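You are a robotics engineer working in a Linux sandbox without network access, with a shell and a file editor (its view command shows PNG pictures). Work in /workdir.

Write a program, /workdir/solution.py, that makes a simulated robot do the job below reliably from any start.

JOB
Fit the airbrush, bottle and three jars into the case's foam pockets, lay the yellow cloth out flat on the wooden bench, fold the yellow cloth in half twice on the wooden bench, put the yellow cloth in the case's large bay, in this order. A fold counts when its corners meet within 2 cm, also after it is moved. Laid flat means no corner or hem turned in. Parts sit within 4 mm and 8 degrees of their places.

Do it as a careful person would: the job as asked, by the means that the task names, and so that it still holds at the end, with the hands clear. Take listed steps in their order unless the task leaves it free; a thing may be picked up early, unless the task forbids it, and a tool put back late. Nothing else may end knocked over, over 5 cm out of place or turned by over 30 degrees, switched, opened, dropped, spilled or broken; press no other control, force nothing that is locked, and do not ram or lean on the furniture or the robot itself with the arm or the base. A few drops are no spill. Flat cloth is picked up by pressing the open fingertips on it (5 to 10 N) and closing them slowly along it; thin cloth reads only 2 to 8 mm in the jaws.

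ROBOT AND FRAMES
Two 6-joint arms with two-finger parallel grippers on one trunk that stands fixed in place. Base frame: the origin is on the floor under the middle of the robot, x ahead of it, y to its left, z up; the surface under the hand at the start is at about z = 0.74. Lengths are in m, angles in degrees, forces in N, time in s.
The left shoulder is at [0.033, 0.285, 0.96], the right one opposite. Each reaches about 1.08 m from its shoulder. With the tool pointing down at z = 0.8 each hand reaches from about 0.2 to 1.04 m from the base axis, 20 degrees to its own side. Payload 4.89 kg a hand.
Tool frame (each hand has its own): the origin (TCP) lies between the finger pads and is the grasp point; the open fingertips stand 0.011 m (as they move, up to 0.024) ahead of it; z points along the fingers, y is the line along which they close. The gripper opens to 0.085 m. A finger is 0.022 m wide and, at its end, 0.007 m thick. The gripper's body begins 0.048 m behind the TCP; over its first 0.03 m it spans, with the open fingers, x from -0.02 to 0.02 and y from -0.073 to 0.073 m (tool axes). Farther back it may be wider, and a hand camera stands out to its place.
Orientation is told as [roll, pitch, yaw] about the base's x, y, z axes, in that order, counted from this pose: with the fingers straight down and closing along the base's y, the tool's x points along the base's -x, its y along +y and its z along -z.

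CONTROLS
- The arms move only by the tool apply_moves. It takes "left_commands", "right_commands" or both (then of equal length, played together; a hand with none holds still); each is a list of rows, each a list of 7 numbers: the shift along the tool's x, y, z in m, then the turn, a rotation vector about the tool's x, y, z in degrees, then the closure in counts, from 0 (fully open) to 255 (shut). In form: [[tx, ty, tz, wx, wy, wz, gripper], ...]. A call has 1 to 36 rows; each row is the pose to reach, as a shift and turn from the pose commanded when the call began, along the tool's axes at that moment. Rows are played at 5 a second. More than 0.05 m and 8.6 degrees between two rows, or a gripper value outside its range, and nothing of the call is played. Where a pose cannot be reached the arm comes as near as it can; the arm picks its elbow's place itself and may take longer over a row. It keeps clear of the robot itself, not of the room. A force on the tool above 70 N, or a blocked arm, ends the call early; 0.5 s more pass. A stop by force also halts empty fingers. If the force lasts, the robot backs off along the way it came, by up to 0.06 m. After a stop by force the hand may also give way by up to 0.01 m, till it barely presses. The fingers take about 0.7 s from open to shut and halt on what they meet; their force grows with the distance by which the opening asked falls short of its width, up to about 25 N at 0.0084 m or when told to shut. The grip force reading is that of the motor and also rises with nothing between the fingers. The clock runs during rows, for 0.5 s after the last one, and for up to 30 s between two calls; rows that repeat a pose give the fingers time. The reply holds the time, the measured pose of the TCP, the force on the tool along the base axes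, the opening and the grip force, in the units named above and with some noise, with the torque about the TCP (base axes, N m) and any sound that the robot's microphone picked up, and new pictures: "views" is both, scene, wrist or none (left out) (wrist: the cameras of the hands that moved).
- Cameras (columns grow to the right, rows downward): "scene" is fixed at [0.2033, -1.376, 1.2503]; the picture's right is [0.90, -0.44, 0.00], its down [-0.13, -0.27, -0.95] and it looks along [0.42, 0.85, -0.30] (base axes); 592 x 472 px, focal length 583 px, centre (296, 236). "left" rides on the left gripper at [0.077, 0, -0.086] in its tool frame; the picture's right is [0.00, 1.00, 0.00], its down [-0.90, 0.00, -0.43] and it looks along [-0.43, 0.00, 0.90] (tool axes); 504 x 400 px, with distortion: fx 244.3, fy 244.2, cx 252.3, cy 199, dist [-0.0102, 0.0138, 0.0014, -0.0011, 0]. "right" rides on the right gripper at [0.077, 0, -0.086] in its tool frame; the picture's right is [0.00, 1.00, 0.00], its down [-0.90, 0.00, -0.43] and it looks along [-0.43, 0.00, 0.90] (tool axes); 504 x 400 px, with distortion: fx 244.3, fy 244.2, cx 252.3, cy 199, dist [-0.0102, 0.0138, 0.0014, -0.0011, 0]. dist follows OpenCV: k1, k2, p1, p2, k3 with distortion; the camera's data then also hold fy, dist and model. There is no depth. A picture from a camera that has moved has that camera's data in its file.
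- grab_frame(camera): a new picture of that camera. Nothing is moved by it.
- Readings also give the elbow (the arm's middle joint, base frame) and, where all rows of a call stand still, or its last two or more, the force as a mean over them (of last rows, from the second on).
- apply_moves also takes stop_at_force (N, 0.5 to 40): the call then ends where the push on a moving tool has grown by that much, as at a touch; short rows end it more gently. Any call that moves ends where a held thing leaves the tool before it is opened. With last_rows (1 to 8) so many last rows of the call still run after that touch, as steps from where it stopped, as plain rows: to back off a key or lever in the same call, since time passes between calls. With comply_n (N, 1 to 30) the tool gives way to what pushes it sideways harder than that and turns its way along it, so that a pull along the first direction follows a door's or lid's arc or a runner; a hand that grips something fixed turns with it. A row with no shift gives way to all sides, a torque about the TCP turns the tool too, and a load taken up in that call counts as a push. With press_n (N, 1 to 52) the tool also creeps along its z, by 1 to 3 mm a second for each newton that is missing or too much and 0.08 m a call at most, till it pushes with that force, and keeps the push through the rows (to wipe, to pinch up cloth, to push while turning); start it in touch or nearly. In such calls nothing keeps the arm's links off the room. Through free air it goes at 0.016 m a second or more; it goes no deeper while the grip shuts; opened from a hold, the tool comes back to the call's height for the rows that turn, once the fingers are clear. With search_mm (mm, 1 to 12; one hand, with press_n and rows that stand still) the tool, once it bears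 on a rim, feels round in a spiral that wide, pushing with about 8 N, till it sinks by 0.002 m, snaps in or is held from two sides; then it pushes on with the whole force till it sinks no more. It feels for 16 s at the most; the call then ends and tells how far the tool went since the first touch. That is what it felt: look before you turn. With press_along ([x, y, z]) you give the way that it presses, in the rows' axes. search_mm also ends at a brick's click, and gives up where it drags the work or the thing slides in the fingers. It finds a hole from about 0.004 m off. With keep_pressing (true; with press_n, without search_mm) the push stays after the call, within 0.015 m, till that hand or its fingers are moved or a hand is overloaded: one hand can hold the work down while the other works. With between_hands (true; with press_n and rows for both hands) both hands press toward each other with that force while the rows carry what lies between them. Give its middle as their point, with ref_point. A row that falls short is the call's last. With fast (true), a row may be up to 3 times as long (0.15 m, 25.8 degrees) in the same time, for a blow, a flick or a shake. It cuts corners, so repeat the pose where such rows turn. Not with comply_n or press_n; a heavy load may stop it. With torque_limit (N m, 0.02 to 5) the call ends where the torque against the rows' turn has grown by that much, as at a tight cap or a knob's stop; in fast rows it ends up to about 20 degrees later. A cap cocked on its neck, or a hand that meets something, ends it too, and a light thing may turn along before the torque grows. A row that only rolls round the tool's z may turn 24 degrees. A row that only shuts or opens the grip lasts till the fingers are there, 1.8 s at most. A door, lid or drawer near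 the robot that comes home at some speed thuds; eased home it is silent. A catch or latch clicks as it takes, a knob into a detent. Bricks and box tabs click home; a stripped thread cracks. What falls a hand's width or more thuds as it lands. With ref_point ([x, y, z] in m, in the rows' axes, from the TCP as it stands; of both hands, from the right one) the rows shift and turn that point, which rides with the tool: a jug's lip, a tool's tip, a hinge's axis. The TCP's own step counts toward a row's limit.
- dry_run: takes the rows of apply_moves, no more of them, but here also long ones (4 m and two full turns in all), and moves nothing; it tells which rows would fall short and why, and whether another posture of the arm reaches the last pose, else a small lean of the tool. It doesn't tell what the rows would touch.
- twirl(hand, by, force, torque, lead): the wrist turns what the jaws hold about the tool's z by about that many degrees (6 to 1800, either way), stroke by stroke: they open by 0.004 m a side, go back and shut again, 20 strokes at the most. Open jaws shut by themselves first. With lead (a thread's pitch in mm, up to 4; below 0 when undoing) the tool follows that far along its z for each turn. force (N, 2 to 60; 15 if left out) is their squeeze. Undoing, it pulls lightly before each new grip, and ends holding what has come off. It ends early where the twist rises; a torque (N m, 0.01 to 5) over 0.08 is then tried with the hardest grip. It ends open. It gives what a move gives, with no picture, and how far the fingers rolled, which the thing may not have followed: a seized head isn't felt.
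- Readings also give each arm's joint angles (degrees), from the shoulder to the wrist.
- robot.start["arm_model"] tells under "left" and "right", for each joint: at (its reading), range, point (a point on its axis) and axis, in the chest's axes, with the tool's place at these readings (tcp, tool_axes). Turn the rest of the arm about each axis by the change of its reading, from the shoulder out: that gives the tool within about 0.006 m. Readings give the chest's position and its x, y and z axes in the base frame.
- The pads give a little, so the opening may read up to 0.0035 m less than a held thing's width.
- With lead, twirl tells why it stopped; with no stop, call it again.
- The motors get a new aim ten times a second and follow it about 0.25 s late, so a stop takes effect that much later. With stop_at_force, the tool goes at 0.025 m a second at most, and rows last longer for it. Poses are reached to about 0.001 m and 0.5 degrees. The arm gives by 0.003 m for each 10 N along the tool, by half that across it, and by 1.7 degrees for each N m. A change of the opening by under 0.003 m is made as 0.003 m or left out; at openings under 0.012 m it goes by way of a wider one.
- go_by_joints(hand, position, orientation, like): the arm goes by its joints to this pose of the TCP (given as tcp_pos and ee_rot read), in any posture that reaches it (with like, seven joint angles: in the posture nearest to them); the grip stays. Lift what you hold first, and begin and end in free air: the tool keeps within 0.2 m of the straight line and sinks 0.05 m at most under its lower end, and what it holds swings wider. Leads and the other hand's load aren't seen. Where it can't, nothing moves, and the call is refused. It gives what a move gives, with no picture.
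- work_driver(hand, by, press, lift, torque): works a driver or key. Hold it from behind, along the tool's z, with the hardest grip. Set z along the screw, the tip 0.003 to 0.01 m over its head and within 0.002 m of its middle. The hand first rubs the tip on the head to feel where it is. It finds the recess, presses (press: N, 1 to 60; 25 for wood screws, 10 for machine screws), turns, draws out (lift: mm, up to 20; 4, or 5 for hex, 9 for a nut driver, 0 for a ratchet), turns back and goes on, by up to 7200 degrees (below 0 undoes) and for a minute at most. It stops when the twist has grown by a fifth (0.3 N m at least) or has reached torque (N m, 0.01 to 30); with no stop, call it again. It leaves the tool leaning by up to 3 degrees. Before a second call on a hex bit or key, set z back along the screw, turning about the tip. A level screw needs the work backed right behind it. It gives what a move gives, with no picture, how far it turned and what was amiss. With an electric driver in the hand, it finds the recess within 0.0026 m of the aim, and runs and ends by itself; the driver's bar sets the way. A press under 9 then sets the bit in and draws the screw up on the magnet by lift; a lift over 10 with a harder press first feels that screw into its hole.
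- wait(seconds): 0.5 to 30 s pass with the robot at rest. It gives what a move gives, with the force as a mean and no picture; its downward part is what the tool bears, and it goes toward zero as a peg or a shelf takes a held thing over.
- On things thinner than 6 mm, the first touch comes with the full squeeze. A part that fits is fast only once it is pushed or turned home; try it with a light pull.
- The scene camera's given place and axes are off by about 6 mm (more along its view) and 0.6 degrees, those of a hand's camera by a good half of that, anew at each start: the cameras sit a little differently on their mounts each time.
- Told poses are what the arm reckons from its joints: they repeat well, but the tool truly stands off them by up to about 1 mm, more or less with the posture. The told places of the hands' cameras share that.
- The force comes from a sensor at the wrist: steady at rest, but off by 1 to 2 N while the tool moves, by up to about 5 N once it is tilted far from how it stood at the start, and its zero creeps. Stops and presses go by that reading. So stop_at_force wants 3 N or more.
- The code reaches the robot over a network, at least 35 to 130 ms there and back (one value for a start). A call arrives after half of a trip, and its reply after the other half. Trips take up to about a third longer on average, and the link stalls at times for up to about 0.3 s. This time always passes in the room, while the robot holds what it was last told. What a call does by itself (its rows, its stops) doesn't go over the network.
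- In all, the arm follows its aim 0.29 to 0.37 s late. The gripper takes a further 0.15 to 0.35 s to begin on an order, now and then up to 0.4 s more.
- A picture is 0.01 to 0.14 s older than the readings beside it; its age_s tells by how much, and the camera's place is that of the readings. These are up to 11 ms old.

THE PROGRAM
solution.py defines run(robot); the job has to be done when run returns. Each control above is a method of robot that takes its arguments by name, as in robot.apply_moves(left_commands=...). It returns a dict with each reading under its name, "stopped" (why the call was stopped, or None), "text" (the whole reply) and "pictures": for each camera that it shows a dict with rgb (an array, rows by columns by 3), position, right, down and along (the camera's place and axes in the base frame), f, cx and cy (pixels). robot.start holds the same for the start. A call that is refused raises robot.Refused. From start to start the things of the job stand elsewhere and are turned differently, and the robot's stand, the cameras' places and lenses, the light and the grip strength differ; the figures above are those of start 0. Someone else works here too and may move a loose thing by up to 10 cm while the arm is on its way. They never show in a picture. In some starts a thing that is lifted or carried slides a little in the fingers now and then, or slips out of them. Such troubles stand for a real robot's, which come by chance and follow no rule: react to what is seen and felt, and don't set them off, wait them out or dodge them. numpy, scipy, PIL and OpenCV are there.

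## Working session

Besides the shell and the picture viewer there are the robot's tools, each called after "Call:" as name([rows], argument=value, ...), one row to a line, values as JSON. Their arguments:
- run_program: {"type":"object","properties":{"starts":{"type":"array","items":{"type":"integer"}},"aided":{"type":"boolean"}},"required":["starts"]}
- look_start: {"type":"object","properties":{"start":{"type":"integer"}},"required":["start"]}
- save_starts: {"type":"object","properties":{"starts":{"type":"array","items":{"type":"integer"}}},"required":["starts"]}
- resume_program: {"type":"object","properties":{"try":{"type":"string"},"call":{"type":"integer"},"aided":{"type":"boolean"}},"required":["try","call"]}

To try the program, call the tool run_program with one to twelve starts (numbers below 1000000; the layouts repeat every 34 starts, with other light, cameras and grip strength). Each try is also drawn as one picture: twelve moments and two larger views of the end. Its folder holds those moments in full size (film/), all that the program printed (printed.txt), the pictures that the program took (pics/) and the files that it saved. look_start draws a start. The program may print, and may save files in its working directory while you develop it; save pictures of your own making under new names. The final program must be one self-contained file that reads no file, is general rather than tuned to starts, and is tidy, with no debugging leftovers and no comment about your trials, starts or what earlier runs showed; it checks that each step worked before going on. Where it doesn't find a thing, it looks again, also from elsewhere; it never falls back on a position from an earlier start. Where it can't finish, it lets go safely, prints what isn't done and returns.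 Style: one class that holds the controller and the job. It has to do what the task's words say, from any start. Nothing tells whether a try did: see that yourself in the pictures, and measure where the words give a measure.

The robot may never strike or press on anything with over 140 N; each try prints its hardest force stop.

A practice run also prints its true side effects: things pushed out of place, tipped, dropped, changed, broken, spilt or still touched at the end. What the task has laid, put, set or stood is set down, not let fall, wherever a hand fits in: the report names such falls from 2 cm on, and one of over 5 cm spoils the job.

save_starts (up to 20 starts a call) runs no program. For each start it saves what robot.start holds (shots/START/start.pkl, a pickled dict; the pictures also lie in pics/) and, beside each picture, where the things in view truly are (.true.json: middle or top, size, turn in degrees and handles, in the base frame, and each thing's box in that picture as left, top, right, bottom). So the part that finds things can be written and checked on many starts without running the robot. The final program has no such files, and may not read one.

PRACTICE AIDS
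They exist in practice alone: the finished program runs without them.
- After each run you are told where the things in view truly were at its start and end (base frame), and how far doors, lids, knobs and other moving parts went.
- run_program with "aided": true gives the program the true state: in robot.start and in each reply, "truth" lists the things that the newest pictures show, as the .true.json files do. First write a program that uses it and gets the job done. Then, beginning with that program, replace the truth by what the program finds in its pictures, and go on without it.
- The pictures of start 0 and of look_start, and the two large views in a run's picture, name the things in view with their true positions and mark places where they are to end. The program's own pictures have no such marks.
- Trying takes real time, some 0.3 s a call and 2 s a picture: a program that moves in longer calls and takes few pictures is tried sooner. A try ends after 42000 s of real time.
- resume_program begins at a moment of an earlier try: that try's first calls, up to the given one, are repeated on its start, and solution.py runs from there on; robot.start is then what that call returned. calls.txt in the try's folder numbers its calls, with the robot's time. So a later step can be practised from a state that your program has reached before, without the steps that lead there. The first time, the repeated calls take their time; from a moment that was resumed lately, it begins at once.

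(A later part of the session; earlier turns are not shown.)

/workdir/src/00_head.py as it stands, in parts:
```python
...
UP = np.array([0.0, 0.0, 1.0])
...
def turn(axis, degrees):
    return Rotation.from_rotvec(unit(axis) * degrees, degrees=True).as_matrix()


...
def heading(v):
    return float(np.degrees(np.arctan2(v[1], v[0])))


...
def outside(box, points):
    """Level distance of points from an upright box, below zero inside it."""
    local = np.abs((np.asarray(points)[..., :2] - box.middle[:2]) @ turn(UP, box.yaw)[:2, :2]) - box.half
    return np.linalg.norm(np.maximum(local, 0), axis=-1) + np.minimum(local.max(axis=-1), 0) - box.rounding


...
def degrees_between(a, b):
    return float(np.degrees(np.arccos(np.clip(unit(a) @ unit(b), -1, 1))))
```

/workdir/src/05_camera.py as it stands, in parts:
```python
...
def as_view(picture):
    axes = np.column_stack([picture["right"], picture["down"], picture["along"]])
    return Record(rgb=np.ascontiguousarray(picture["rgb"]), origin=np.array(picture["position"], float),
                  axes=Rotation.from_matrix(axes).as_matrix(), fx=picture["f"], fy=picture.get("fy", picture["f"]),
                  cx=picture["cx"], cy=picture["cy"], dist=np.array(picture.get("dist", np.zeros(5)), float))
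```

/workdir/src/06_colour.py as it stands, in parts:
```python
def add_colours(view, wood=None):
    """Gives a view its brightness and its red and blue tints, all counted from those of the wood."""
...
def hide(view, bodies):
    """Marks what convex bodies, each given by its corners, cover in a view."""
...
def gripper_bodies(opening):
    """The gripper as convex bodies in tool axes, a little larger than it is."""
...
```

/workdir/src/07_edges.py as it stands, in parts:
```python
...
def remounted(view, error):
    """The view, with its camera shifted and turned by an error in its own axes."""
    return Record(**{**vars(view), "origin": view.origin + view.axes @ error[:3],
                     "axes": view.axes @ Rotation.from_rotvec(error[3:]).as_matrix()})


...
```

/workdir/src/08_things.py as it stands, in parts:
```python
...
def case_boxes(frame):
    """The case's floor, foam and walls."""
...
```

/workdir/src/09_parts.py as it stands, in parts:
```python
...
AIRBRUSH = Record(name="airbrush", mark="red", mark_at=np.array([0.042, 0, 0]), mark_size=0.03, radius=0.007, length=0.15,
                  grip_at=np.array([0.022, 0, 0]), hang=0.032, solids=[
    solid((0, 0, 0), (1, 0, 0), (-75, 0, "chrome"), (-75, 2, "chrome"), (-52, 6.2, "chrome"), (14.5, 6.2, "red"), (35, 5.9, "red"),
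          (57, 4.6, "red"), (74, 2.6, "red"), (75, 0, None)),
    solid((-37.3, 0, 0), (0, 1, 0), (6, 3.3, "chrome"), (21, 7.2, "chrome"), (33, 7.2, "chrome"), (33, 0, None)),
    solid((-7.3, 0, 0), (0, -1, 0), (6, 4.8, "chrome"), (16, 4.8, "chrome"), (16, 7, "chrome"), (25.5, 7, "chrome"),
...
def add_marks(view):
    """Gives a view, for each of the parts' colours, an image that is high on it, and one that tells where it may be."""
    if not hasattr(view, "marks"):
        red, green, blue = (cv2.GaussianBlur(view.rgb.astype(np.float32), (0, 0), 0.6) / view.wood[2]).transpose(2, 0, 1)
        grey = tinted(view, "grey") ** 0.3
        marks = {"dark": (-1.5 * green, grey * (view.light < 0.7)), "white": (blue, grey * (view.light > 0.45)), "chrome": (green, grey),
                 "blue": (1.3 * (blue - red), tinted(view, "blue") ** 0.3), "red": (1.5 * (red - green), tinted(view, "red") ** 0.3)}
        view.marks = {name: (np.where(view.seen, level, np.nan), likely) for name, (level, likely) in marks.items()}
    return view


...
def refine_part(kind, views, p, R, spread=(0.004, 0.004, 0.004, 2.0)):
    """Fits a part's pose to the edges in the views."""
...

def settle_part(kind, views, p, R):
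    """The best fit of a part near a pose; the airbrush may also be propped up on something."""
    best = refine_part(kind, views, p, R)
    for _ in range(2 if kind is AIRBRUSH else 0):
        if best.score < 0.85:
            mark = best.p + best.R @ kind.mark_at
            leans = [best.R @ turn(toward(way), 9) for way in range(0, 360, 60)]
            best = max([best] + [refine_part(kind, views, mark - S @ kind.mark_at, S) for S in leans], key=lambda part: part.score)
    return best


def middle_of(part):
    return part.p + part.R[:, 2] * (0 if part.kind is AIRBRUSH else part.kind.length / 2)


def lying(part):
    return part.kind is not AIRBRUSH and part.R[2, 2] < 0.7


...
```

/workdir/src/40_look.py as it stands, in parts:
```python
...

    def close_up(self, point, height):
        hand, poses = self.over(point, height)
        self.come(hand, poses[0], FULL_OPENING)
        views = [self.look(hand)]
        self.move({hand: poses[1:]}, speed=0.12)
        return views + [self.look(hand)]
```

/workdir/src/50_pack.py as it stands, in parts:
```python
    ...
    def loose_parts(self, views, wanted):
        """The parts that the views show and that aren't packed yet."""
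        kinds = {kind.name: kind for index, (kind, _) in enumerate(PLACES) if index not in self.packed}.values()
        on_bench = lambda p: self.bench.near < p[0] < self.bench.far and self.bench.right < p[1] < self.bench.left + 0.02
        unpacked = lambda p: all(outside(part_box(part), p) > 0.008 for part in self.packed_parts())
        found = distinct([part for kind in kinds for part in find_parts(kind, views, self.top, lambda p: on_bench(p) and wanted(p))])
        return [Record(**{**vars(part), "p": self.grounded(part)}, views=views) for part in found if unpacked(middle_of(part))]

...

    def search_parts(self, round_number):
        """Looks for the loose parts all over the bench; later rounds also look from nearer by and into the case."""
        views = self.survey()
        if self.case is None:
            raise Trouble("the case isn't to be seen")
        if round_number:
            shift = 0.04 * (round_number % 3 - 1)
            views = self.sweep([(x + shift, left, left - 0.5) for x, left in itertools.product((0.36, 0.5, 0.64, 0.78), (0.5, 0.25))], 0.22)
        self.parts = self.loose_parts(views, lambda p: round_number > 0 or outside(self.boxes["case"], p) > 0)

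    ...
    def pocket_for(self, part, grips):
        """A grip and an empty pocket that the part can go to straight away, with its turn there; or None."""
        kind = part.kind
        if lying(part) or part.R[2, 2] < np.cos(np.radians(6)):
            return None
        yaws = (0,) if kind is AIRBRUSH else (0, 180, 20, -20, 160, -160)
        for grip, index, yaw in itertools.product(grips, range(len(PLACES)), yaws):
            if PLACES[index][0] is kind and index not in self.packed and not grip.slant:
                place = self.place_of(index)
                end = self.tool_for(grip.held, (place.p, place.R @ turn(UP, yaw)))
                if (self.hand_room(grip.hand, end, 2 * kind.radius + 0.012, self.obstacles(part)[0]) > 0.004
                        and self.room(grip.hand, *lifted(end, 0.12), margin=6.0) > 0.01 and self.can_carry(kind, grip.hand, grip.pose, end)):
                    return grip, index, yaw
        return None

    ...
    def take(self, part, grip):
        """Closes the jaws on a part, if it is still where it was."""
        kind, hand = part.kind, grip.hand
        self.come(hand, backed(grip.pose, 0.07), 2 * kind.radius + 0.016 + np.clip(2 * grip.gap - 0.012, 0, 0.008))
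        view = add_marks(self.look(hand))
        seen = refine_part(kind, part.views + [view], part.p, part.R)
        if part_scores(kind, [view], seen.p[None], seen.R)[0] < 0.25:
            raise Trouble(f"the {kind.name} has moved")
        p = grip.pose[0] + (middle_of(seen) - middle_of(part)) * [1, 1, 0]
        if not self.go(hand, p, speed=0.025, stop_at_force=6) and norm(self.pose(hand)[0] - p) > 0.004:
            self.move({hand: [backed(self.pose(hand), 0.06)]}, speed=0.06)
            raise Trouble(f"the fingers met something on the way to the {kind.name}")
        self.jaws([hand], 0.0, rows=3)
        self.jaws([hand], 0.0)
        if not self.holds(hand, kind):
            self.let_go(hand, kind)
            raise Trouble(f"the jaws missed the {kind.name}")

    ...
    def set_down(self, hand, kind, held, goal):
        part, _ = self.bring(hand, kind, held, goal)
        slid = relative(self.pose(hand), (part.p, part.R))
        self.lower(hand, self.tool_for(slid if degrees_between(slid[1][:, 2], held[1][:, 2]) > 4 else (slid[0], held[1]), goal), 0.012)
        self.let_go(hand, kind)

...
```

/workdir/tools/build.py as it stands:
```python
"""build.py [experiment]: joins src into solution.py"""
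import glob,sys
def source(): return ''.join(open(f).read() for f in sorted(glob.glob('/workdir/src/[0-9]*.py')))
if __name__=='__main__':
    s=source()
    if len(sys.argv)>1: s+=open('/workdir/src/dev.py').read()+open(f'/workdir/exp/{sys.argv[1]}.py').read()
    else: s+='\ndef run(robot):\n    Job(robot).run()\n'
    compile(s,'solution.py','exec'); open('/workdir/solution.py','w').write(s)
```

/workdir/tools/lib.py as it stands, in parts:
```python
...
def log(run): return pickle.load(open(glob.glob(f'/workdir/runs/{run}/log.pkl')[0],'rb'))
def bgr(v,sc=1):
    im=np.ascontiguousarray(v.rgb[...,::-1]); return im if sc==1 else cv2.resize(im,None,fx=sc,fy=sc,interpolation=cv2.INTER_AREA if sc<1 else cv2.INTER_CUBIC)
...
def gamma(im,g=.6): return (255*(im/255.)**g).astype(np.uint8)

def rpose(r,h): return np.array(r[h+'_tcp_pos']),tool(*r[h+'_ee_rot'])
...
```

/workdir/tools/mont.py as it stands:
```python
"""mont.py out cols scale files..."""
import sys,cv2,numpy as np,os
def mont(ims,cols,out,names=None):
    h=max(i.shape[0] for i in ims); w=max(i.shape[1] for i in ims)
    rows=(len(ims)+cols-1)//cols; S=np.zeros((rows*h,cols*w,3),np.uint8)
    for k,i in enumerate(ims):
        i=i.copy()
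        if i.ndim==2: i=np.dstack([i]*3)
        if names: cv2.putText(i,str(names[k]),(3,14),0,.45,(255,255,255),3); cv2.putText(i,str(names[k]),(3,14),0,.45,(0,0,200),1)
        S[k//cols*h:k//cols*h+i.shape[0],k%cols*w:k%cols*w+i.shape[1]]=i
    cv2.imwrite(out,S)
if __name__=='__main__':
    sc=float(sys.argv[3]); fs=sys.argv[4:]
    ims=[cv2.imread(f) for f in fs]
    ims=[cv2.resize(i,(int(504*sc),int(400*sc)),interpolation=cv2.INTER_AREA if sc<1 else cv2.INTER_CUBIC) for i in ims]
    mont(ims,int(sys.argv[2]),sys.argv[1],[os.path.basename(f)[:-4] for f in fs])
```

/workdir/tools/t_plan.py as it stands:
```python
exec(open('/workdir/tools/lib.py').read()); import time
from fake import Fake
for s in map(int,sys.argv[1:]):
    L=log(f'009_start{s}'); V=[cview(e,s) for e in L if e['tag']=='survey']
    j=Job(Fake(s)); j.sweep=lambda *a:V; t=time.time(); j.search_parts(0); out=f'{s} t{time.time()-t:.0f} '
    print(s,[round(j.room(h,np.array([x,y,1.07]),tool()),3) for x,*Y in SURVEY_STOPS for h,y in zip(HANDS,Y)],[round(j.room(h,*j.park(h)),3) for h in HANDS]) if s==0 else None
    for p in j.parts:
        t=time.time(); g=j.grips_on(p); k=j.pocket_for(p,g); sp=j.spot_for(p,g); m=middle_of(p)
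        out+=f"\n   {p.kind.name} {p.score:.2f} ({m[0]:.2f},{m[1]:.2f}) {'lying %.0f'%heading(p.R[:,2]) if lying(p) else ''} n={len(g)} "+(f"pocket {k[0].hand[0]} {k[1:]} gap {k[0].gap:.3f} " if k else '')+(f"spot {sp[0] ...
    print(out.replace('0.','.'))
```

```bash
cd /workdir && python3 - <<'E'
import re
def sub(f,a,b,n=1):
    s=open(f).read(); assert s.count(a)>=1,(f,a); open(f,'w').write(s.replace(a,b,n))
s=open('src/09_parts.py').read()
s=s[:s.index('def settle_part')]+s[s.index('def middle_of'):]
s=s.replace('settle_part(','refine_part(')
s=s.replace('''"white": (blue, grey * (view.light > 0.45)), "chrome": (green, grey),
''','''"white": (blue, grey * (view.light > 0.45)),
                 "chrome": (0.7 * green + 1.3 * (view.blue - view.red), grey),
''')
open('src/09_parts.py','w').write(s)
s=open('src/50_pack.py').read()
a=s.index('        return [Record(**{**vars(part), "p"'); b=s.index('    def search_parts')
s=s[:a]+'''        return [self.grounded(part, views) for part in found if unpacked(middle_of(part))]

    def ground(self, points, margin=0.0):
        """The height of what things rest on at the points."""
        under = [box for name, box in self.boxes.items() if name == "board"] + case_boxes(self.case)[:2]
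        return np.max([np.where(outside(box, points) < margin, box.top, self.top) for box in under], axis=0)

    def grounded(self, part, views):
        """A part as it was found, put on what it rests on where it is about there; steady if it lies true on that."""
        kind, p, R = part.kind, part.p, part.R
        flat = kind is AIRBRUSH or lying(part)
        feet = p + np.array([[-0.04, 0, 0], [0.02, 0, 0]]) @ R.T if kind is AIRBRUSH else middle_of(part)[None]
        ground, tilt = self.ground(feet).max(), degrees_between(R[:, 2], UP)
        over = middle_of(part)[2] - ground - (kind.radius if flat else kind.length / 2)
        steady = min(tilt, abs(tilt - 90)) < (20 if kind is AIRBRUSH else 8) and over < 0.005
        if steady:
            R = turn(UP, heading(R[:, 2])) @ turn([0, 1, 0], 90) if lying(part) else turn(UP, heading(R[:, 0]))
            p = middle_of(part) - over * UP - (kind is not AIRBRUSH) * kind.length / 2 * R[:, 2]
        return Record(kind=kind, p=p, R=R, score=part.score, views=views, steady=steady and self.ground(feet, -0.004).min() == ground)

'''+s[b:]
s=s.replace('''        if lying(part) or part.R[2, 2] < np.cos(np.radians(6)):
''','''        if lying(part) or not part.steady:
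''')
s=s.replace("(slid[0], held[1]), goal), 0.012)","(slid[0], held[1]), goal), 0.022)")
s=s.replace('''        seen = refine_part(kind, part.views + [view], part.p, part.R)
''','''        seen = refine_part(kind, part.views + [view], part.p, part.R)
''')
open('src/50_pack.py','w').write(s)
E
python3 tools/t_close.py x 2 8 0 1 > /tmp/o1 2>&1 & python3 tools/t_plan.py 2 8 > /tmp/o2 2>&1; wait; cat /tmp/o1 /tmp/o2 | cut -c1-220; python3 tools/build.py p1
```

```text
2  a .74 [.1 -.9 -6.2] 0/10 -.6; j .56 [.6 -.3 1.4] 1/0 ; j .76 [1. -.3 .8] 91/90 ; b .77 [.9 -.7 .2] 90/90 ; t 1.4
8  a .71 [.2 .9 -6.6] 3/11 -.7; j .61 [-1.5 .5 3. ] 1/0 ; j .75 [-.9 .8 1.2] 89/90 ; b .80 [-.6 .5 2.1] 0/0 ; t 2.1
0  a .85 [1.  1.8 -1. ] 1/2 -.3; j .69 [1.1 1.2 .5] 89/90 ; j .52 [.7 .3 2.2] 0/0 ; j .52[.45] [.8 .7 1.9] 0/0 ; b .74 [.3 .5 .5] 90/90 ; t 2.7
1  a .90 [.2 .3 -.3] 1/2 -.3; j .71 [.8 -.3 -. ] 88/90 ; j .57 [-.6 -.6 2.6] 1/0 ; b .77 [.8 .4 1.2] 0/0 ; t 1.6
2 t5 
   airbrush .79 (.33,.29)  n=6 spot l sl 0 gap .011 [.68 .01] bare .075 t.1
   jar .67 (.62,.40) lying -3 n=11 spot l sl 110 gap .008 [.4  .01] bare .081 t.2
   jar .66 (.56,.48)  n=31 spot l sl 0 gap .016 [ .64 -.09] bare .079 t.2
   jar .59 (.48,.52) lying 91 n=8 spot l sl 110 gap .011 [.4  .01] bare .081 t.2
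   bottle .54 (.55,.23) lying -90 n=78 spot l sl 45 gap .026 [ .64 -.09] bare .079 t.8
8 t5 
   bottle .79 (.56,.38)  n=50 pocket l (1, 0) gap .062 spot l sl 0 gap .062 [.64 .01] bare .076 t.4
   airbrush .68 (.33,.32)  n=8 spot l sl 0 gap .011 [ .66 -.01] bare .093 t.1
   jar .63 (.44,.45)  n=37 spot l sl 0 gap .049 [.64 .01] bare .076 t.3
   jar .59 (.53,.53) lying 89 n=8 spot l sl 110 gap .025 [.68 .03] bare .120 t.1
   jar .52 (.54,.24) lying -86 n=56 spot l sl 45 gap .015 [.64 .01] bare .076 t.7
```

Call:
run_program(starts=[0,1,2,3,5,7], aided=true)

```text
start 0: the program ran to its end; ended at 3500 s after 1722 calls; force stops 0; side effects: none; picture: runs/010_start0/film.png
truly, at the start (base frame, m): airbrush case middle [0.612, -0.297, 0.755], turned 159.0 degrees; airbrush middle [0.517, 0.385, 0.755], turned -85.0 degrees; mixing jar middle [0.477, 0.232, 0.756], turned -1.0 degrees; mixing jar middle [0.593, 0.311, 0.771], turned -160.0 degrees; mixing jar middle [0.604, 0.443, 0.771], turned -65.0 degrees; cleaner bottle middle [0.706, 0.234, 0.759], turned -180.0 degrees; yellow cloth middle [0.623, 0.065, 0.765], its own corners [[0.606, 0.04, 0.741], [0.685, -0.051, 0.745], [0.603, 0.175, 0.757], [0.582, 0.178, 0.741]], 20% lying open; wooden bench top [0.795, 0.045, 0.74], turned -90.0 degrees; case's large bay top [0.589, -0.358, 0.744], turned 159.0 degrees; airbrush board middle [0.583, 0.391, 0.744], turned -85.0 degrees
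truly, at the end (base frame, m): airbrush case middle [0.642, -0.265, 0.755], turned 157.0 degrees; airbrush middle [0.694, -0.148, 0.759], turned 157.0 degrees; mixing jar middle [0.649, -0.196, 0.821], turned 148.0 degrees; mixing jar middle [0.702, -0.218, 0.776], turned -78.0 degrees; mixing jar middle [0.645, -0.194, 0.775], turned 147.0 degrees; cleaner bottle middle [0.592, -0.169, 0.794], turned -1.0 degrees; yellow cloth middle [0.613, 0.06, 0.759], its own corners [[0.602, 0.041, 0.741], [0.675, -0.06, 0.748], [0.605, 0.176, 0.756], [0.583, 0.178, 0.741]], 21% lying open; wooden bench top [0.795, 0.045, 0.74], turned -90.0 degrees; case's large bay top [0.616, -0.326, 0.744], turned 157.0 degrees; airbrush board middle [0.583, 0.391, 0.744], turned -85.0 degrees
trying again: the jar was lost on the way
trying again: the jar was lost on the way
trying again: the jar was lost on the way
ERR Trouble('not every part is in its pocket')

start 1: the program ran to its end; ended at 623 s after 405 calls; force stops 0; side effects: none; picture: runs/010_start1/film.png
truly, at the start (base frame, m): airbrush case middle [0.598, -0.149, 0.755], turned 5.0 degrees; airbrush middle [0.443, 0.42, 0.755], turned -79.0 degrees; mixing jar middle [0.46, 0.577, 0.756], turned 11.0 degrees; mixing jar middle [0.559, 0.584, 0.756], turned -167.0 degrees; mixing jar middle [0.579, 0.497, 0.771], turned -79.0 degrees; cleaner bottle middle [0.531, 0.353, 0.79], turned 48.0 degrees; yellow cloth middle [0.624, 0.199, 0.766], its own corners [[0.605, 0.173, 0.745], [0.681, 0.086, 0.742], [0.578, 0.276, 0.772], [0.572, 0.309, 0.741]], 20% lying open; wooden bench top [0.745, 0.095, 0.74], turned -90.0 degrees; case's large bay top [0.592, -0.084, 0.744], turned 5.0 degrees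; airbrush board middle [0.507, 0.432, 0.744], turned -79.0 degrees
truly, at the end (base frame, m): airbrush case middle [0.601, -0.149, 0.755], turned 4.0 degrees; airbrush middle [0.607, -0.279, 0.759], turned 4.0 degrees; mixing jar middle [0.46, 0.577, 0.756], turned 11.0 degrees; mixing jar middle [0.629, -0.214, 0.775], turned -104.0 degrees; cleaner bottle middle [0.689, -0.211, 0.794], turned -6.0 degrees; yellow cloth middle [0.624, 0.199, 0.766], its own corners [[0.605, 0.173, 0.745], [0.681, 0.086, 0.742], [0.578, 0.276, 0.772], [0.572, 0.309, 0.741]], 20% lying open; wooden bench top [0.745, 0.095, 0.74], turned -90.0 degrees; case's large bay top [0.596, -0.083, 0.744], turned 4.0 degrees; teal club t-shirt middle [0.847, 0.482, 0.784], its own corners (two of the hem, then the upper outer ends) [[0.753, 0.474, 0.743], [0.858, 0.502, 0.742], [0.766, 0.354, 0.752], [0.778, 0.542, 0.741]], the middle of its top edge [0.957, 0.451, 0.744], 12% lying open; airbrush board middle [0.507, 0.432, 0.744], turned -79.0 degrees; door wall middle [0.792, -0.645, 0.776], turned -90.0 degrees; end wall middle [0.74, -0.645, 0.776], turned -90.0 degrees; end wall middle [0.844, -0.645, 0.776], turned -90.0 degrees; hut parts board middle [0.77, -0.645, 0.75], turned -90.0 degrees; window wall middle [0.896, -0.645, 0.776], turned -90.0 degrees
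trying again: a place is out of the cameras' reach
trying again: a place is out of the cameras' reach
trying again: a place is out of the cameras' reach
trying again: a place is out of the cameras' reach
trying again: a place is out of the cameras' reach
trying again: a place is out of the cameras' reach
trying again: a place is out of the cameras' reach
ERR Trouble('not every part is in its pocket')

start 2: the program ran to its end; ended at 1434 s after 751 calls; force stops 0; side effects: none; picture: runs/010_start2/film.png
truly, at the start (base frame, m): airbrush case middle [0.455, -0.26, 0.755], turned -176.0 degrees; airbrush middle [0.329, 0.294, 0.755], turned 11.0 degrees; mixing jar middle [0.481, 0.526, 0.756], turned -178.0 degrees; mixing jar middle [0.561, 0.483, 0.771], turned -72.0 degrees; mixing jar middle [0.614, 0.397, 0.756], turned -93.0 degrees; cleaner bottle middle [0.544, 0.228, 0.759], turned 1.0 degrees; yellow cloth middle [0.531, 0.077, 0.765], its own corners [[0.521, 0.06, 0.745], [0.605, -0.02, 0.743], [0.513, 0.168, 0.761], [0.513, 0.194, 0.741]], 20% lying open; wooden bench top [0.645, 0.045, 0.74], turned -90.0 degrees; case's large bay top [0.46, -0.325, 0.744], turned -176.0 degrees; airbrush board middle [0.445, 0.385, 0.744], turned -90.0 degrees; teal club t-shirt middle [0.747, 0.432, 0.784], its own corners (two of the hem, then the upper outer ends) [[0.653, 0.424, 0.743], [0.758, 0.452, 0.742], [0.666, 0.304, 0.752], [0.678, 0.492, 0.741]], the middle of its top edge [0.857, 0.401, 0.744], 12% lying open
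truly, at the end (base frame, m): airbrush case middle [0.481, -0.257, 0.755], turned -176.0 degrees; airbrush middle [0.476, -0.127, 0.759], turned -176.0 degrees; mixing jar middle [0.739, 0.014, 0.756], turned -86.0 degrees; mixing jar middle [0.564, 0.527, 0.756], turned -4.0 degrees; mixing jar middle [0.668, -0.071, 0.763], turned 9.0 degrees; cleaner bottle middle [0.392, -0.195, 0.794], turned -23.0 degrees; yellow cloth middle [0.531, 0.077, 0.765], its own corners [[0.521, 0.06, 0.745], [0.605, -0.02, 0.743], [0.513, 0.168, 0.761], [0.513, 0.194, 0.741]], 20% lying open; wooden bench top [0.645, 0.045, 0.74], turned -90.0 degrees; case's large bay top [0.486, -0.323, 0.744], turned -176.0 degrees; teal club t-shirt middle [0.747, 0.432, 0.784], its own corners (two of the hem, then the upper outer ends) [[0.653, 0.424, 0.743], [0.758, 0.452, 0.742], [0.666, 0.304, 0.752], [0.678, 0.492, 0.741]], the middle of its top edge [0.857, 0.401, 0.744], 12% lying open; airbrush board middle [0.445, 0.385, 0.744], turned -90.0 degrees
trying again: the jar was lost on the way
trying again: the jar was lost on the way
trying again: a place is out of the cameras' reach
trying again: a place is out of the cameras' reach
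trying again: a place is out of the cameras' reach
trying again: a place is out of the cameras' reach
trying again: a place is out of the cameras' reach
ERR Trouble('not every part is in its pocket')

start 3: the program ran to its end; ended at 1185 s after 675 calls; force stops 0; side effects: none; picture: runs/010_start3/film.png
truly, at the start (base frame, m): airbrush case middle [0.515, -0.246, 0.755], turned -14.0 degrees; airbrush middle [0.416, 0.382, 0.755], turned -91.0 degrees; mixing jar middle [0.594, 0.42, 0.771], turned -96.0 degrees; mixing jar middle [0.533, 0.232, 0.757], turned -175.0 degrees; mixing jar middle [0.501, 0.389, 0.771], turned -13.0 degrees; cleaner bottle middle [0.67, 0.319, 0.759], turned 91.0 degrees; yellow cloth middle [0.536, 0.141, 0.77], its own corners [[0.51, 0.136, 0.741], [0.58, 0.03, 0.744], [0.541, 0.202, 0.797], [0.511, 0.259, 0.741]], 21% lying open; wooden bench top [0.695, 0.045, 0.74], turned -90.0 degrees; case's large bay top [0.53, -0.182, 0.744], turned -14.0 degrees; teal club t-shirt middle [0.797, 0.432, 0.784], its own corners (two of the hem, then the upper outer ends) [[0.703, 0.424, 0.743], [0.808, 0.452, 0.742], [0.717, 0.304, 0.751], [0.728, 0.492, 0.741]], the middle of its top edge [0.907, 0.401, 0.744], 12% lying open; airbrush board middle [0.482, 0.382, 0.744], turned -91.0 degrees
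truly, at the end (base frame, m): airbrush case middle [0.526, -0.258, 0.755], turned -13.0 degrees; airbrush middle [0.492, -0.385, 0.759], turned -12.0 degrees; mixing jar middle [0.474, -0.319, 0.776], turned -134.0 degrees; mixing jar middle [0.511, -0.32, 0.794], turned -93.0 degrees; mixing jar middle [0.538, -0.328, 0.778], turned 43.0 degrees; cleaner bottle middle [0.593, -0.343, 0.794], turned 133.0 degrees; yellow cloth middle [0.534, 0.155, 0.763], its own corners [[0.51, 0.136, 0.741], [0.577, 0.03, 0.743], [0.545, 0.216, 0.791], [0.508, 0.269, 0.743]], 23% lying open; wooden bench top [0.695, 0.045, 0.74], turned -90.0 degrees; case's large bay top [0.541, -0.194, 0.744], turned -13.0 degrees; hut roof middle [0.618, -0.695, 0.772], turned -90.0 degrees; end wall middle [0.69, -0.695, 0.776], turned -90.0 degrees; door wall middle [0.742, -0.695, 0.776], turned -90.0 degrees; hut parts board middle [0.72, -0.695, 0.75], turned -90.0 degrees
trying again: the jar has moved
trying again: the jar has moved
trying again: the jar has moved
trying again: the jar has moved
ERR Trouble('not every part is in its pocket')

start 5: the program ran to its end; ended at 1608 s after 960 calls; force stops 0; side effects: none; picture: runs/010_start5/film.png
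truly, at the start (base frame, m): airbrush case middle [0.651, -0.158, 0.755], turned -155.0 degrees; airbrush middle [0.623, 0.487, 0.755], turned -106.0 degrees; mixing jar middle [0.73, 0.52, 0.771], turned -71.0 degrees; mixing jar middle [0.778, 0.377, 0.771], turned -39.0 degrees; mixing jar middle [0.779, 0.495, 0.771], turned -106.0 degrees; cleaner bottle middle [0.681, 0.399, 0.79], turned 8.0 degrees; yellow cloth middle [0.69, 0.136, 0.768], its own corners [[0.652, 0.119, 0.744], [0.746, 0.044, 0.741], [0.685, 0.218, 0.761], [0.664, 0.264, 0.741]], 20% lying open; wooden bench top [0.845, 0.145, 0.74], turned -90.0 degrees; case's large bay top [0.679, -0.218, 0.744], turned -155.0 degrees; airbrush board middle [0.686, 0.469, 0.744], turned -106.0 degrees
truly, at the end (base frame, m): airbrush case middle [0.812, -0.147, 0.755], turned -155.0 degrees; airbrush middle [0.761, -0.03, 0.759], turned -155.0 degrees; mixing jar middle [0.756, -0.102, 0.779], turned -159.0 degrees; mixing jar middle [0.557, -0.098, 0.756], turned 85.0 degrees; mixing jar middle [0.822, -0.077, 0.777], turned 71.0 degrees; cleaner bottle middle [0.708, -0.122, 0.794], turned -162.0 degrees; yellow cloth middle [0.687, 0.141, 0.762], its own corners [[0.653, 0.118, 0.741], [0.748, 0.045, 0.741], [0.692, 0.226, 0.744], [0.672, 0.266, 0.741]], 21% lying open; wooden bench top [0.845, 0.145, 0.74], turned -90.0 degrees; case's large bay top [0.84, -0.207, 0.744], turned -155.0 degrees; airbrush board middle [0.686, 0.469, 0.744], turned -106.0 degrees
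trying again: the fingers met something on the way to the jar
trying again: the fingers met something on the way to the jar
trying again: the fingers met something on the way to the jar
trying again: the fingers met something on the way to the jar
trying again: the fingers met something on the way to the jar
trying again: the fingers met something on the way to the jar
ERR Trouble('not every part is in its pocket')

start 7: the program ran to its end; ended at 5044 s after 2099 calls; force stops 2, the hardest at 82 N; side effects: none; picture: runs/010_start7/film.png
truly, at the start (base frame, m): airbrush case middle [0.685, -0.194, 0.755], turned 175.0 degrees; airbrush middle [0.579, 0.435, 0.755], turned -90.0 degrees; mixing jar middle [0.686, 0.524, 0.771], turned -161.0 degrees; mixing jar middle [0.524, 0.287, 0.756], turned 0.0 degrees; mixing jar middle [0.659, 0.375, 0.771], turned -23.0 degrees; cleaner bottle middle [0.834, 0.342, 0.76], turned 84.0 degrees; yellow cloth middle [0.641, 0.171, 0.768], its own corners [[0.631, 0.152, 0.741], [0.712, 0.068, 0.746], [0.605, 0.219, 0.756], [0.607, 0.294, 0.741]], 19% lying open; wooden bench top [0.845, 0.095, 0.74], turned -90.0 degrees; case's large bay top [0.679, -0.26, 0.744], turned 175.0 degrees; airbrush board middle [0.645, 0.435, 0.744], turned -90.0 degrees; teal club t-shirt middle [0.947, 0.482, 0.784], its own corners (two of the hem, then the upper outer ends) [[0.853, 0.474, 0.743], [0.958, 0.501, 0.742], [0.866, 0.352, 0.749], [0.878, 0.542, 0.741]], the middle of its top edge [1.057, 0.451, 0.744], 12% lying open
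truly, at the end (base frame, m): airbrush case middle [0.623, -0.149, 0.755], turned 168.0 degrees; airbrush middle [0.653, -0.025, 0.759], turned 168.0 degrees; mixing jar middle [0.508, -0.01, 0.763], turned -169.0 degrees; mixing jar middle [0.525, 0.131, 0.763], turned 11.0 degrees; mixing jar middle [0.513, 0.25, 0.763], turned -98.0 degrees; cleaner bottle middle [0.556, -0.065, 0.794], turned -16.0 degrees; yellow cloth middle [0.641, 0.171, 0.768], its own corners [[0.631, 0.152, 0.741], [0.712, 0.068, 0.746], [0.605, 0.219, 0.756], [0.607, 0.294, 0.741]], 19% lying open; wooden bench top [0.845, 0.095, 0.74], turned -90.0 degrees; case's large bay top [0.609, -0.214, 0.744], turned 168.0 degrees; airbrush board middle [0.645, 0.435, 0.744], turned -90.0 degrees
ERR Trouble('not every part is in its pocket')
```

```bash
cd /workdir && cat > tools/show.sh <<'E'
#!/bin/bash
# show.sh run start "regex" [from] [count]
grep -E "^($3)" /workdir/runs/$1_start$2/dev.txt | sed -E 's/array//g; s/np.float64//g; s/([0-9]\.[0-9]{4})[0-9]+/\1/g; s/ +/ /g; s/\[ /[/g; s/([^0-9])0\./\1./g; s/\. / /g; s/\.\]/]/g' | tail -n +${4:-1} | head -${5:-60} | cut -c1-${W:-170}
E
chmod +x tools/show.sh; tools/show.sh 010 0 "[A-Z]" 1 75
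```

```text
CASE [.6117 -.2962 159.4208] .71 [-.3 .8] .4
SEARCH 0 ['airbrush .79 at [.519 .387 .755] tilt 0 err [2.2 2  ] true tilt 2', 'jar .68 at [.606 .444 .771] tilt 0 err [2 1.2  ] true tilt 0', 'bottle .61 at [.707 .235 .
INSPECT [.519 .387 .755] ['airbrush .84 at [.518 .387 .755] tilt 0 err [1.2 1.5  ] true tilt 2', 'jar .80 at [.604 .443 .771] tilt 0 err [-.4 .1  ] true tilt 0', 'jar .73
TAKE airbrush .84 at [.518 .387 .755] tilt 0 err [1.2 1.5  ] true tilt 2 right slant 0 gap .011
TOOK .0127
HELD airbrush .88 at [.667 -.177 .839] tilt 1 err [4.2 -.8 -2.5] true tilt 2 slid [-2.5 .4 2.3] .5
CASE [.6117 -.2961 159.4206] .64 [-.3 .9] .4
LOWER 5.0 [.7 -.1 -.5]
CASE [.611 -.2951 159.563 ] .57 [- .9] -.4
SITS 0 True airbrush .86 at [.661 -.175 .761] tilt 2 err [.5 .2 2.2] true tilt 2 off [-.4 .6 .7]
INSPECT [.707 .235 .76 ] ['bottle .71 at [.706 .234 .76 ] tilt 90 err [.2 -.3 .5] true tilt 90', 'jar .45 at [.594 .307 .764] tilt 90 err [1.2 -3.6 -7 ] true tilt 0']
TAKE bottle .71 at [.706 .234 .76 ] tilt 90 err [.2 -.3 .5] true tilt 90 left slant 45 gap .026
TOOK .0372
HELD bottle .35 at [.53 -.03 .892] tilt 1 err [2.5 -.1 2.5] true tilt 12 slid [-10.5 -1 7 ] .7
LOWER 5.0 [-1.3 .8 -.5]
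INSPECT [.517 -.03 .782] ['bottle .79 at [.497 -.027 .782] tilt 0 err [-.2 .1  ] true tilt 0']
TAKE bottle .79 at [.497 -.027 .782] tilt 0 err [-.2 .1  ] true tilt 0 right slant 0 gap .055
TOOK .038
HELD bottle .61 at [.556 -.201 .836] tilt 0 err [-1 1.1 1.1] true tilt 0 slid [-1 -.8 -.8] .3
CASE [.6107 -.2939 159.8358] .52 [-.3 2.1] -.2
LOWER -.5 [.4  .7]
CASE [.6109 -.2937 159.6389] .66 [-.1 2.3] -.4
SITS 1 True bottle .75 at [.556 -.201 .797] tilt 1 err [-.2 1.3 2.7] true tilt 0 off [- .4 1.2]
INSPECT [.604 .443 .771] ['jar .51 at [.604 .443 .771] tilt 0 err [.4 -  ] true tilt 0']
TAKE jar .51 at [.604 .443 .771] tilt 0 err [.4 -  ] true tilt 0 left slant 0 gap .033
TOOK .0312
HELD jar .64 at [.616 -.223 .884] tilt 1 err [1.6 .6 3.4] true tilt 0 slid [2.1 -1 -3.3] .9
CASE [.6106 -.2948 159.998 ] .46 [-.4 1.2] -.0
LOWER 2.2 [.4 .1 .9]
CASE [.6103 -.2946 159.3882] .57 [.3 .4] -.6
INSPECT [.611 -.225 .754] []
INSPECT [.479 .233 .756] ['jar .72 at [.478 .232 .756] tilt 90 err [.7 .1  ] true tilt 90']
TAKE jar .72 at [.478 .232 .756] tilt 90 err [.7 .1  ] true tilt 90 left slant 45 gap .015
TOOK .0312
CASE [.6099 -.2947 159.5069] .53 [-.1 .3] -.5
SEARCH 0 ['jar .61 at [.596 .312 .771] tilt 0 err [2.5 .9  ] true tilt 0', 'jar .47 at [.515 .134 .756] tilt 90 err [1.2 2.1  ] true tilt 90']
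INSPECT [.596 .312 .771] ['jar .60 at [.594 .311 .771] tilt 0 err [1.2 .2  ] true tilt 0']
TAKE jar .60 at [.594 .311 .771] tilt 0 err [1.2 .2  ] true tilt 0 right slant 0 gap .075
TOOK .032
HELD jar .61 at [.662 -.243 .86 ] tilt 2 err [1.2 .8 3.7] true tilt 0 slid [-.3 -1 -2.7] 1.8
CASE [.6101 -.2936 159.5403] .47 [.1 1.4] -.5
LOWER 1.7 [.5 .5 .7]
CASE [.61 -.2938 159.5676] .39 [- 1.2] -.4
INSPECT [.663 -.243 .754] []
INSPECT [.515 .134 .756] ['jar .67 at [.514 .132 .756] tilt 90 err [.4 -.4  ] true tilt 90']
TAKE jar .67 at [.514 .132 .756] tilt 90 err [.4 -.4  ] true tilt 90 left slant 45 gap .015
TOOK .0315
HELD jar .44 at [.502 .011 .87 ] tilt 0 err [3.9 .9 -.5] true tilt 0 slid [-2.7 .6 3.4] .2
LOWER .0 [-1.2 1.8 -.5]
INSPECT [.497 .01 .763] ['jar .52 at [.494 .01 .763] tilt 0 err [-.2 .2  ] true tilt 0']
TAKE jar .52 at [.494 .01 .763] tilt 0 err [-.2 .2  ] true tilt 0 left slant 0 gap .075
TOOK .0312
HELD jar .61 at [.613 -.224 .882] tilt 0 err [2.6 -.3 3.7] true tilt 0 slid [1.8 -.6 -1.8] .3
CASE [.6097 -.2949 159.98 ] .36 [-.3 .1] -.0
LOWER 24.3 [.4 -1.2 3.5]
HELD jar .29 at [.598 -.221 .883] tilt 0 err [-9.8 3.4 -16.1] true tilt 1 slid [-13.4 .3 -4.7] .1
CASE [.6088 -.2934 159.9862] .36 [-.2 .6] -.0
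LOWER 29.5 [.1 .5 2.7]
HELD jar .29 at [.604 -.226 .881] tilt 0 err [-12.5 3.3 -18.5] true tilt 1 slid [-1.6 1.6 1.9] .2
CASE [.6036 -.2898 159.8339] .31 [-.4 .2] .8
LOWER 27.6 [-.3 -.9 4.9]
HELD jar .22 at [.508 -.01 .881] tilt 0 err [10.3 .3 -17 ] true tilt 0 slid [-11.8 .6 -4 ] .0
LOWER -4.4 [ -.4 .1]
CASE [.6034 -.2866 159.1115] .5 [-.6 .4] .1
INSPECT [.497 -.01 .763] ['jar .48 at [.487 -.009 .763] tilt 0 err [-.1 .2  ] true tilt 0']
TAKE jar .48 at [.487 -.009 .763] tilt 0 err [-.1 .2  ] true tilt 0 right slant 0 gap .062
TOOK .032
HELD jar .67 at [.603 -.215 .88 ] tilt 1 err [-1 2.2 -.9] true tilt 0 slid [-2.5 -1.2 1 ] 1.0
CASE [.6041 -.2861 159.5172] .43 [.1 .9] .5
LOWER 22.0 [.1 .8 4 ]
HELD jar .28 at [.59 -.213 .882] tilt 0 err [-15 6.1 -18 ] true tilt 1 slid [-13.7 .2 -4.9] .1
CASE [.6059 -.2863 159.4046] .4 [-.1 .7] .4
LOWER 16.8 [.3 -.1 -.2]
HELD jar .23 at [.619 -.22 .885] tilt 0 err [-15.4 7.4 -20.9] true tilt 38 slid [12.2 -1.1 -.7] .0
CASE [.6048 -.2856 158.9833] .4 [-.2 1.4] -.0
```

```bash
cd /workdir && cat >> tools/lib.py <<'E'
def lview(e):
    v=add_colours(remounted(as_view(e['pic']),e['mount']),e['wood']); h=e['cam']
    if h!='scene':
        p,R=rpose(e['reading'],h); hide(v,[p+b@R.T for b in gripper_bodies(e['reading'][h+'_gripper_width'])])
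    return v
def crop(im,c,w,h):
    im=cv2.copyMakeBorder(im,h,h,w,w,cv2.BORDER_CONSTANT); c=np.clip(np.round(c).astype(int),0,[im.shape[1]-2*w,im.shape[0]-2*h]); return im[c[1]+h//2:c[1]+h//2+h,c[0]+w//2:c[0]+w//2+w]
def true_part(kind,o):
    c=np.array(o['centre']); return Record(kind=kind,p=c-kind.length/2*UP,R=np.eye(3))
E
rm -f v/a.png; cat > /tmp/a.py <<'E'
exec(open('/workdir/tools/lib.py').read())
L=log('010_start0'); print([(i,e['tag']) for i,e in enumerate(L[:75]) if e['tag'].split()[0] not in('sweep',)])
E
python3 /tmp/a.py | sed "s/close_up/cu/g; s/'//g"; grep -n "left the tool" runs/010_start*/dev.txt | cut -c1-170 | head -20; du -sh runs/010*
```

```text
[(0, look sweep), (1, look sweep), (2, look sweep), (3, look sweep), (4, look sweep), (5, look sweep), (6, look sweep), (7, look sweep), (8, look sweep), (9, look sweep), (10, look cu), (11, look cu), (12, look take), (13, look bring), (14, look cu), (15, look cu), (16, look cu), (17, look cu), (18, look take), (19, look bring), (20, look cu), (21, look cu), (22, look take), (23, look bring), (24, look cu), (25, look cu), (26, look cu), (27, look cu), (28, look take), (29, look bring), (30, look cu), (31, look cu), (32, look cu), (33, look cu), (34, look cu), (35, look cu), (36, look take), (37, look sweep), (38, look sweep), (39, look sweep), (40, look sweep), (41, look sweep), (42, look sweep), (43, look cu), (44, look cu), (45, look take), (46, look bring), (47, look cu), (48, look cu), (49, look cu), (50, look cu), (51, look cu), (52, look cu), (53, look take), (54, look bring), (55, look cu), (56, look cu), (57, look take), (58, look bring), (59, look bring), (60, look bring), (61, look bring), (62, look sweep), (63, look sweep), (64, look sweep), (65, look sweep), (66, look sweep), (67, look sweep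), (68, look cu), (69, look cu), (70, look take), (71, look bring), (72, look bring), (73, look bring), (74, look bring)]
runs/010_start0/dev.txt:146:   [153 267/562] l [0.4891, 0.1206, 0.8783] [34.4, 10.6, -51.1] w=0.0067 F=[-0.5, -0.2, -1.5] lee 0.055 stopped in row 12 (left hand): the hel
runs/010_start0/dev.txt:340:   [350 686/1652] r [0.4639, 0.0349, 0.8083] [40.8, 3.9, -58.7] w=0.0095 F=[-0.6, 1.6, 0.6] lee 0.033 stopped in row 13 (right hand): the held
runs/010_start0/dev.txt:451:   [463 936/2268] l [0.4752, 0.1098, 0.8102] [0.0, -0.1, 0.3] w=0.0112 F=[-0.5, -0.2, 1.1] lee 0.102 stopped in row 12 (left hand): the held t
runs/010_start0/dev.txt:757:   [789 1540/4058] r [0.5476, -0.0585, 0.9002] [0.1, -0.4, 104.4] w=0.0 F=[0.0, 0.4, 0.6] lee 0.090 stopped in row 14 (right hand): the held t
runs/010_start2/dev.txt:213:   [220 406/867] l [0.5708, 0.4418, 0.8785] [0.3, -0.4, 27.5] w=0.0 F=[0.9, -0.3, 0.4] lee 0.017 stopped in row 6 (left hand): the held thing 
runs/010_start2/dev.txt:507:   [515 1088/2617] l [0.6853, 0.041, 0.8781] [-3.2, 64.0, 57.3] w=0.0144 F=[1.1, -3.9, -1.9] lee 0.037 stopped in row 21 (left hand): the held
356M	runs/010_start0
120M	runs/010_start1
185M	runs/010_start2
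172M	runs/010_start3
232M	runs/010_start5
395M	runs/010_start7
```

```bash
cd /workdir && df -h /workdir | tail -1; rm -f v/a.png; cat > /tmp/a.py <<'E'
exec(open('/workdir/tools/lib.py').read())
L=log('010_start0'); ims=[]; I=(13,18,19,23,28,29,30,31,36,46,54,58)
for i in I: ims.append(gamma(bgr(lview(L[i])),.75))
mont(ims,4,'v/a.png',I); im=cv2.imread('v/a.png'); cv2.imwrite('v/a.png',cv2.resize(im,None,fx=.85,fy=.85,interpolation=cv2.INTER_AREA))
E
python3 /tmp/a.py
```

```text
/dev/vda        252G  4.0G   78G   5% /
```

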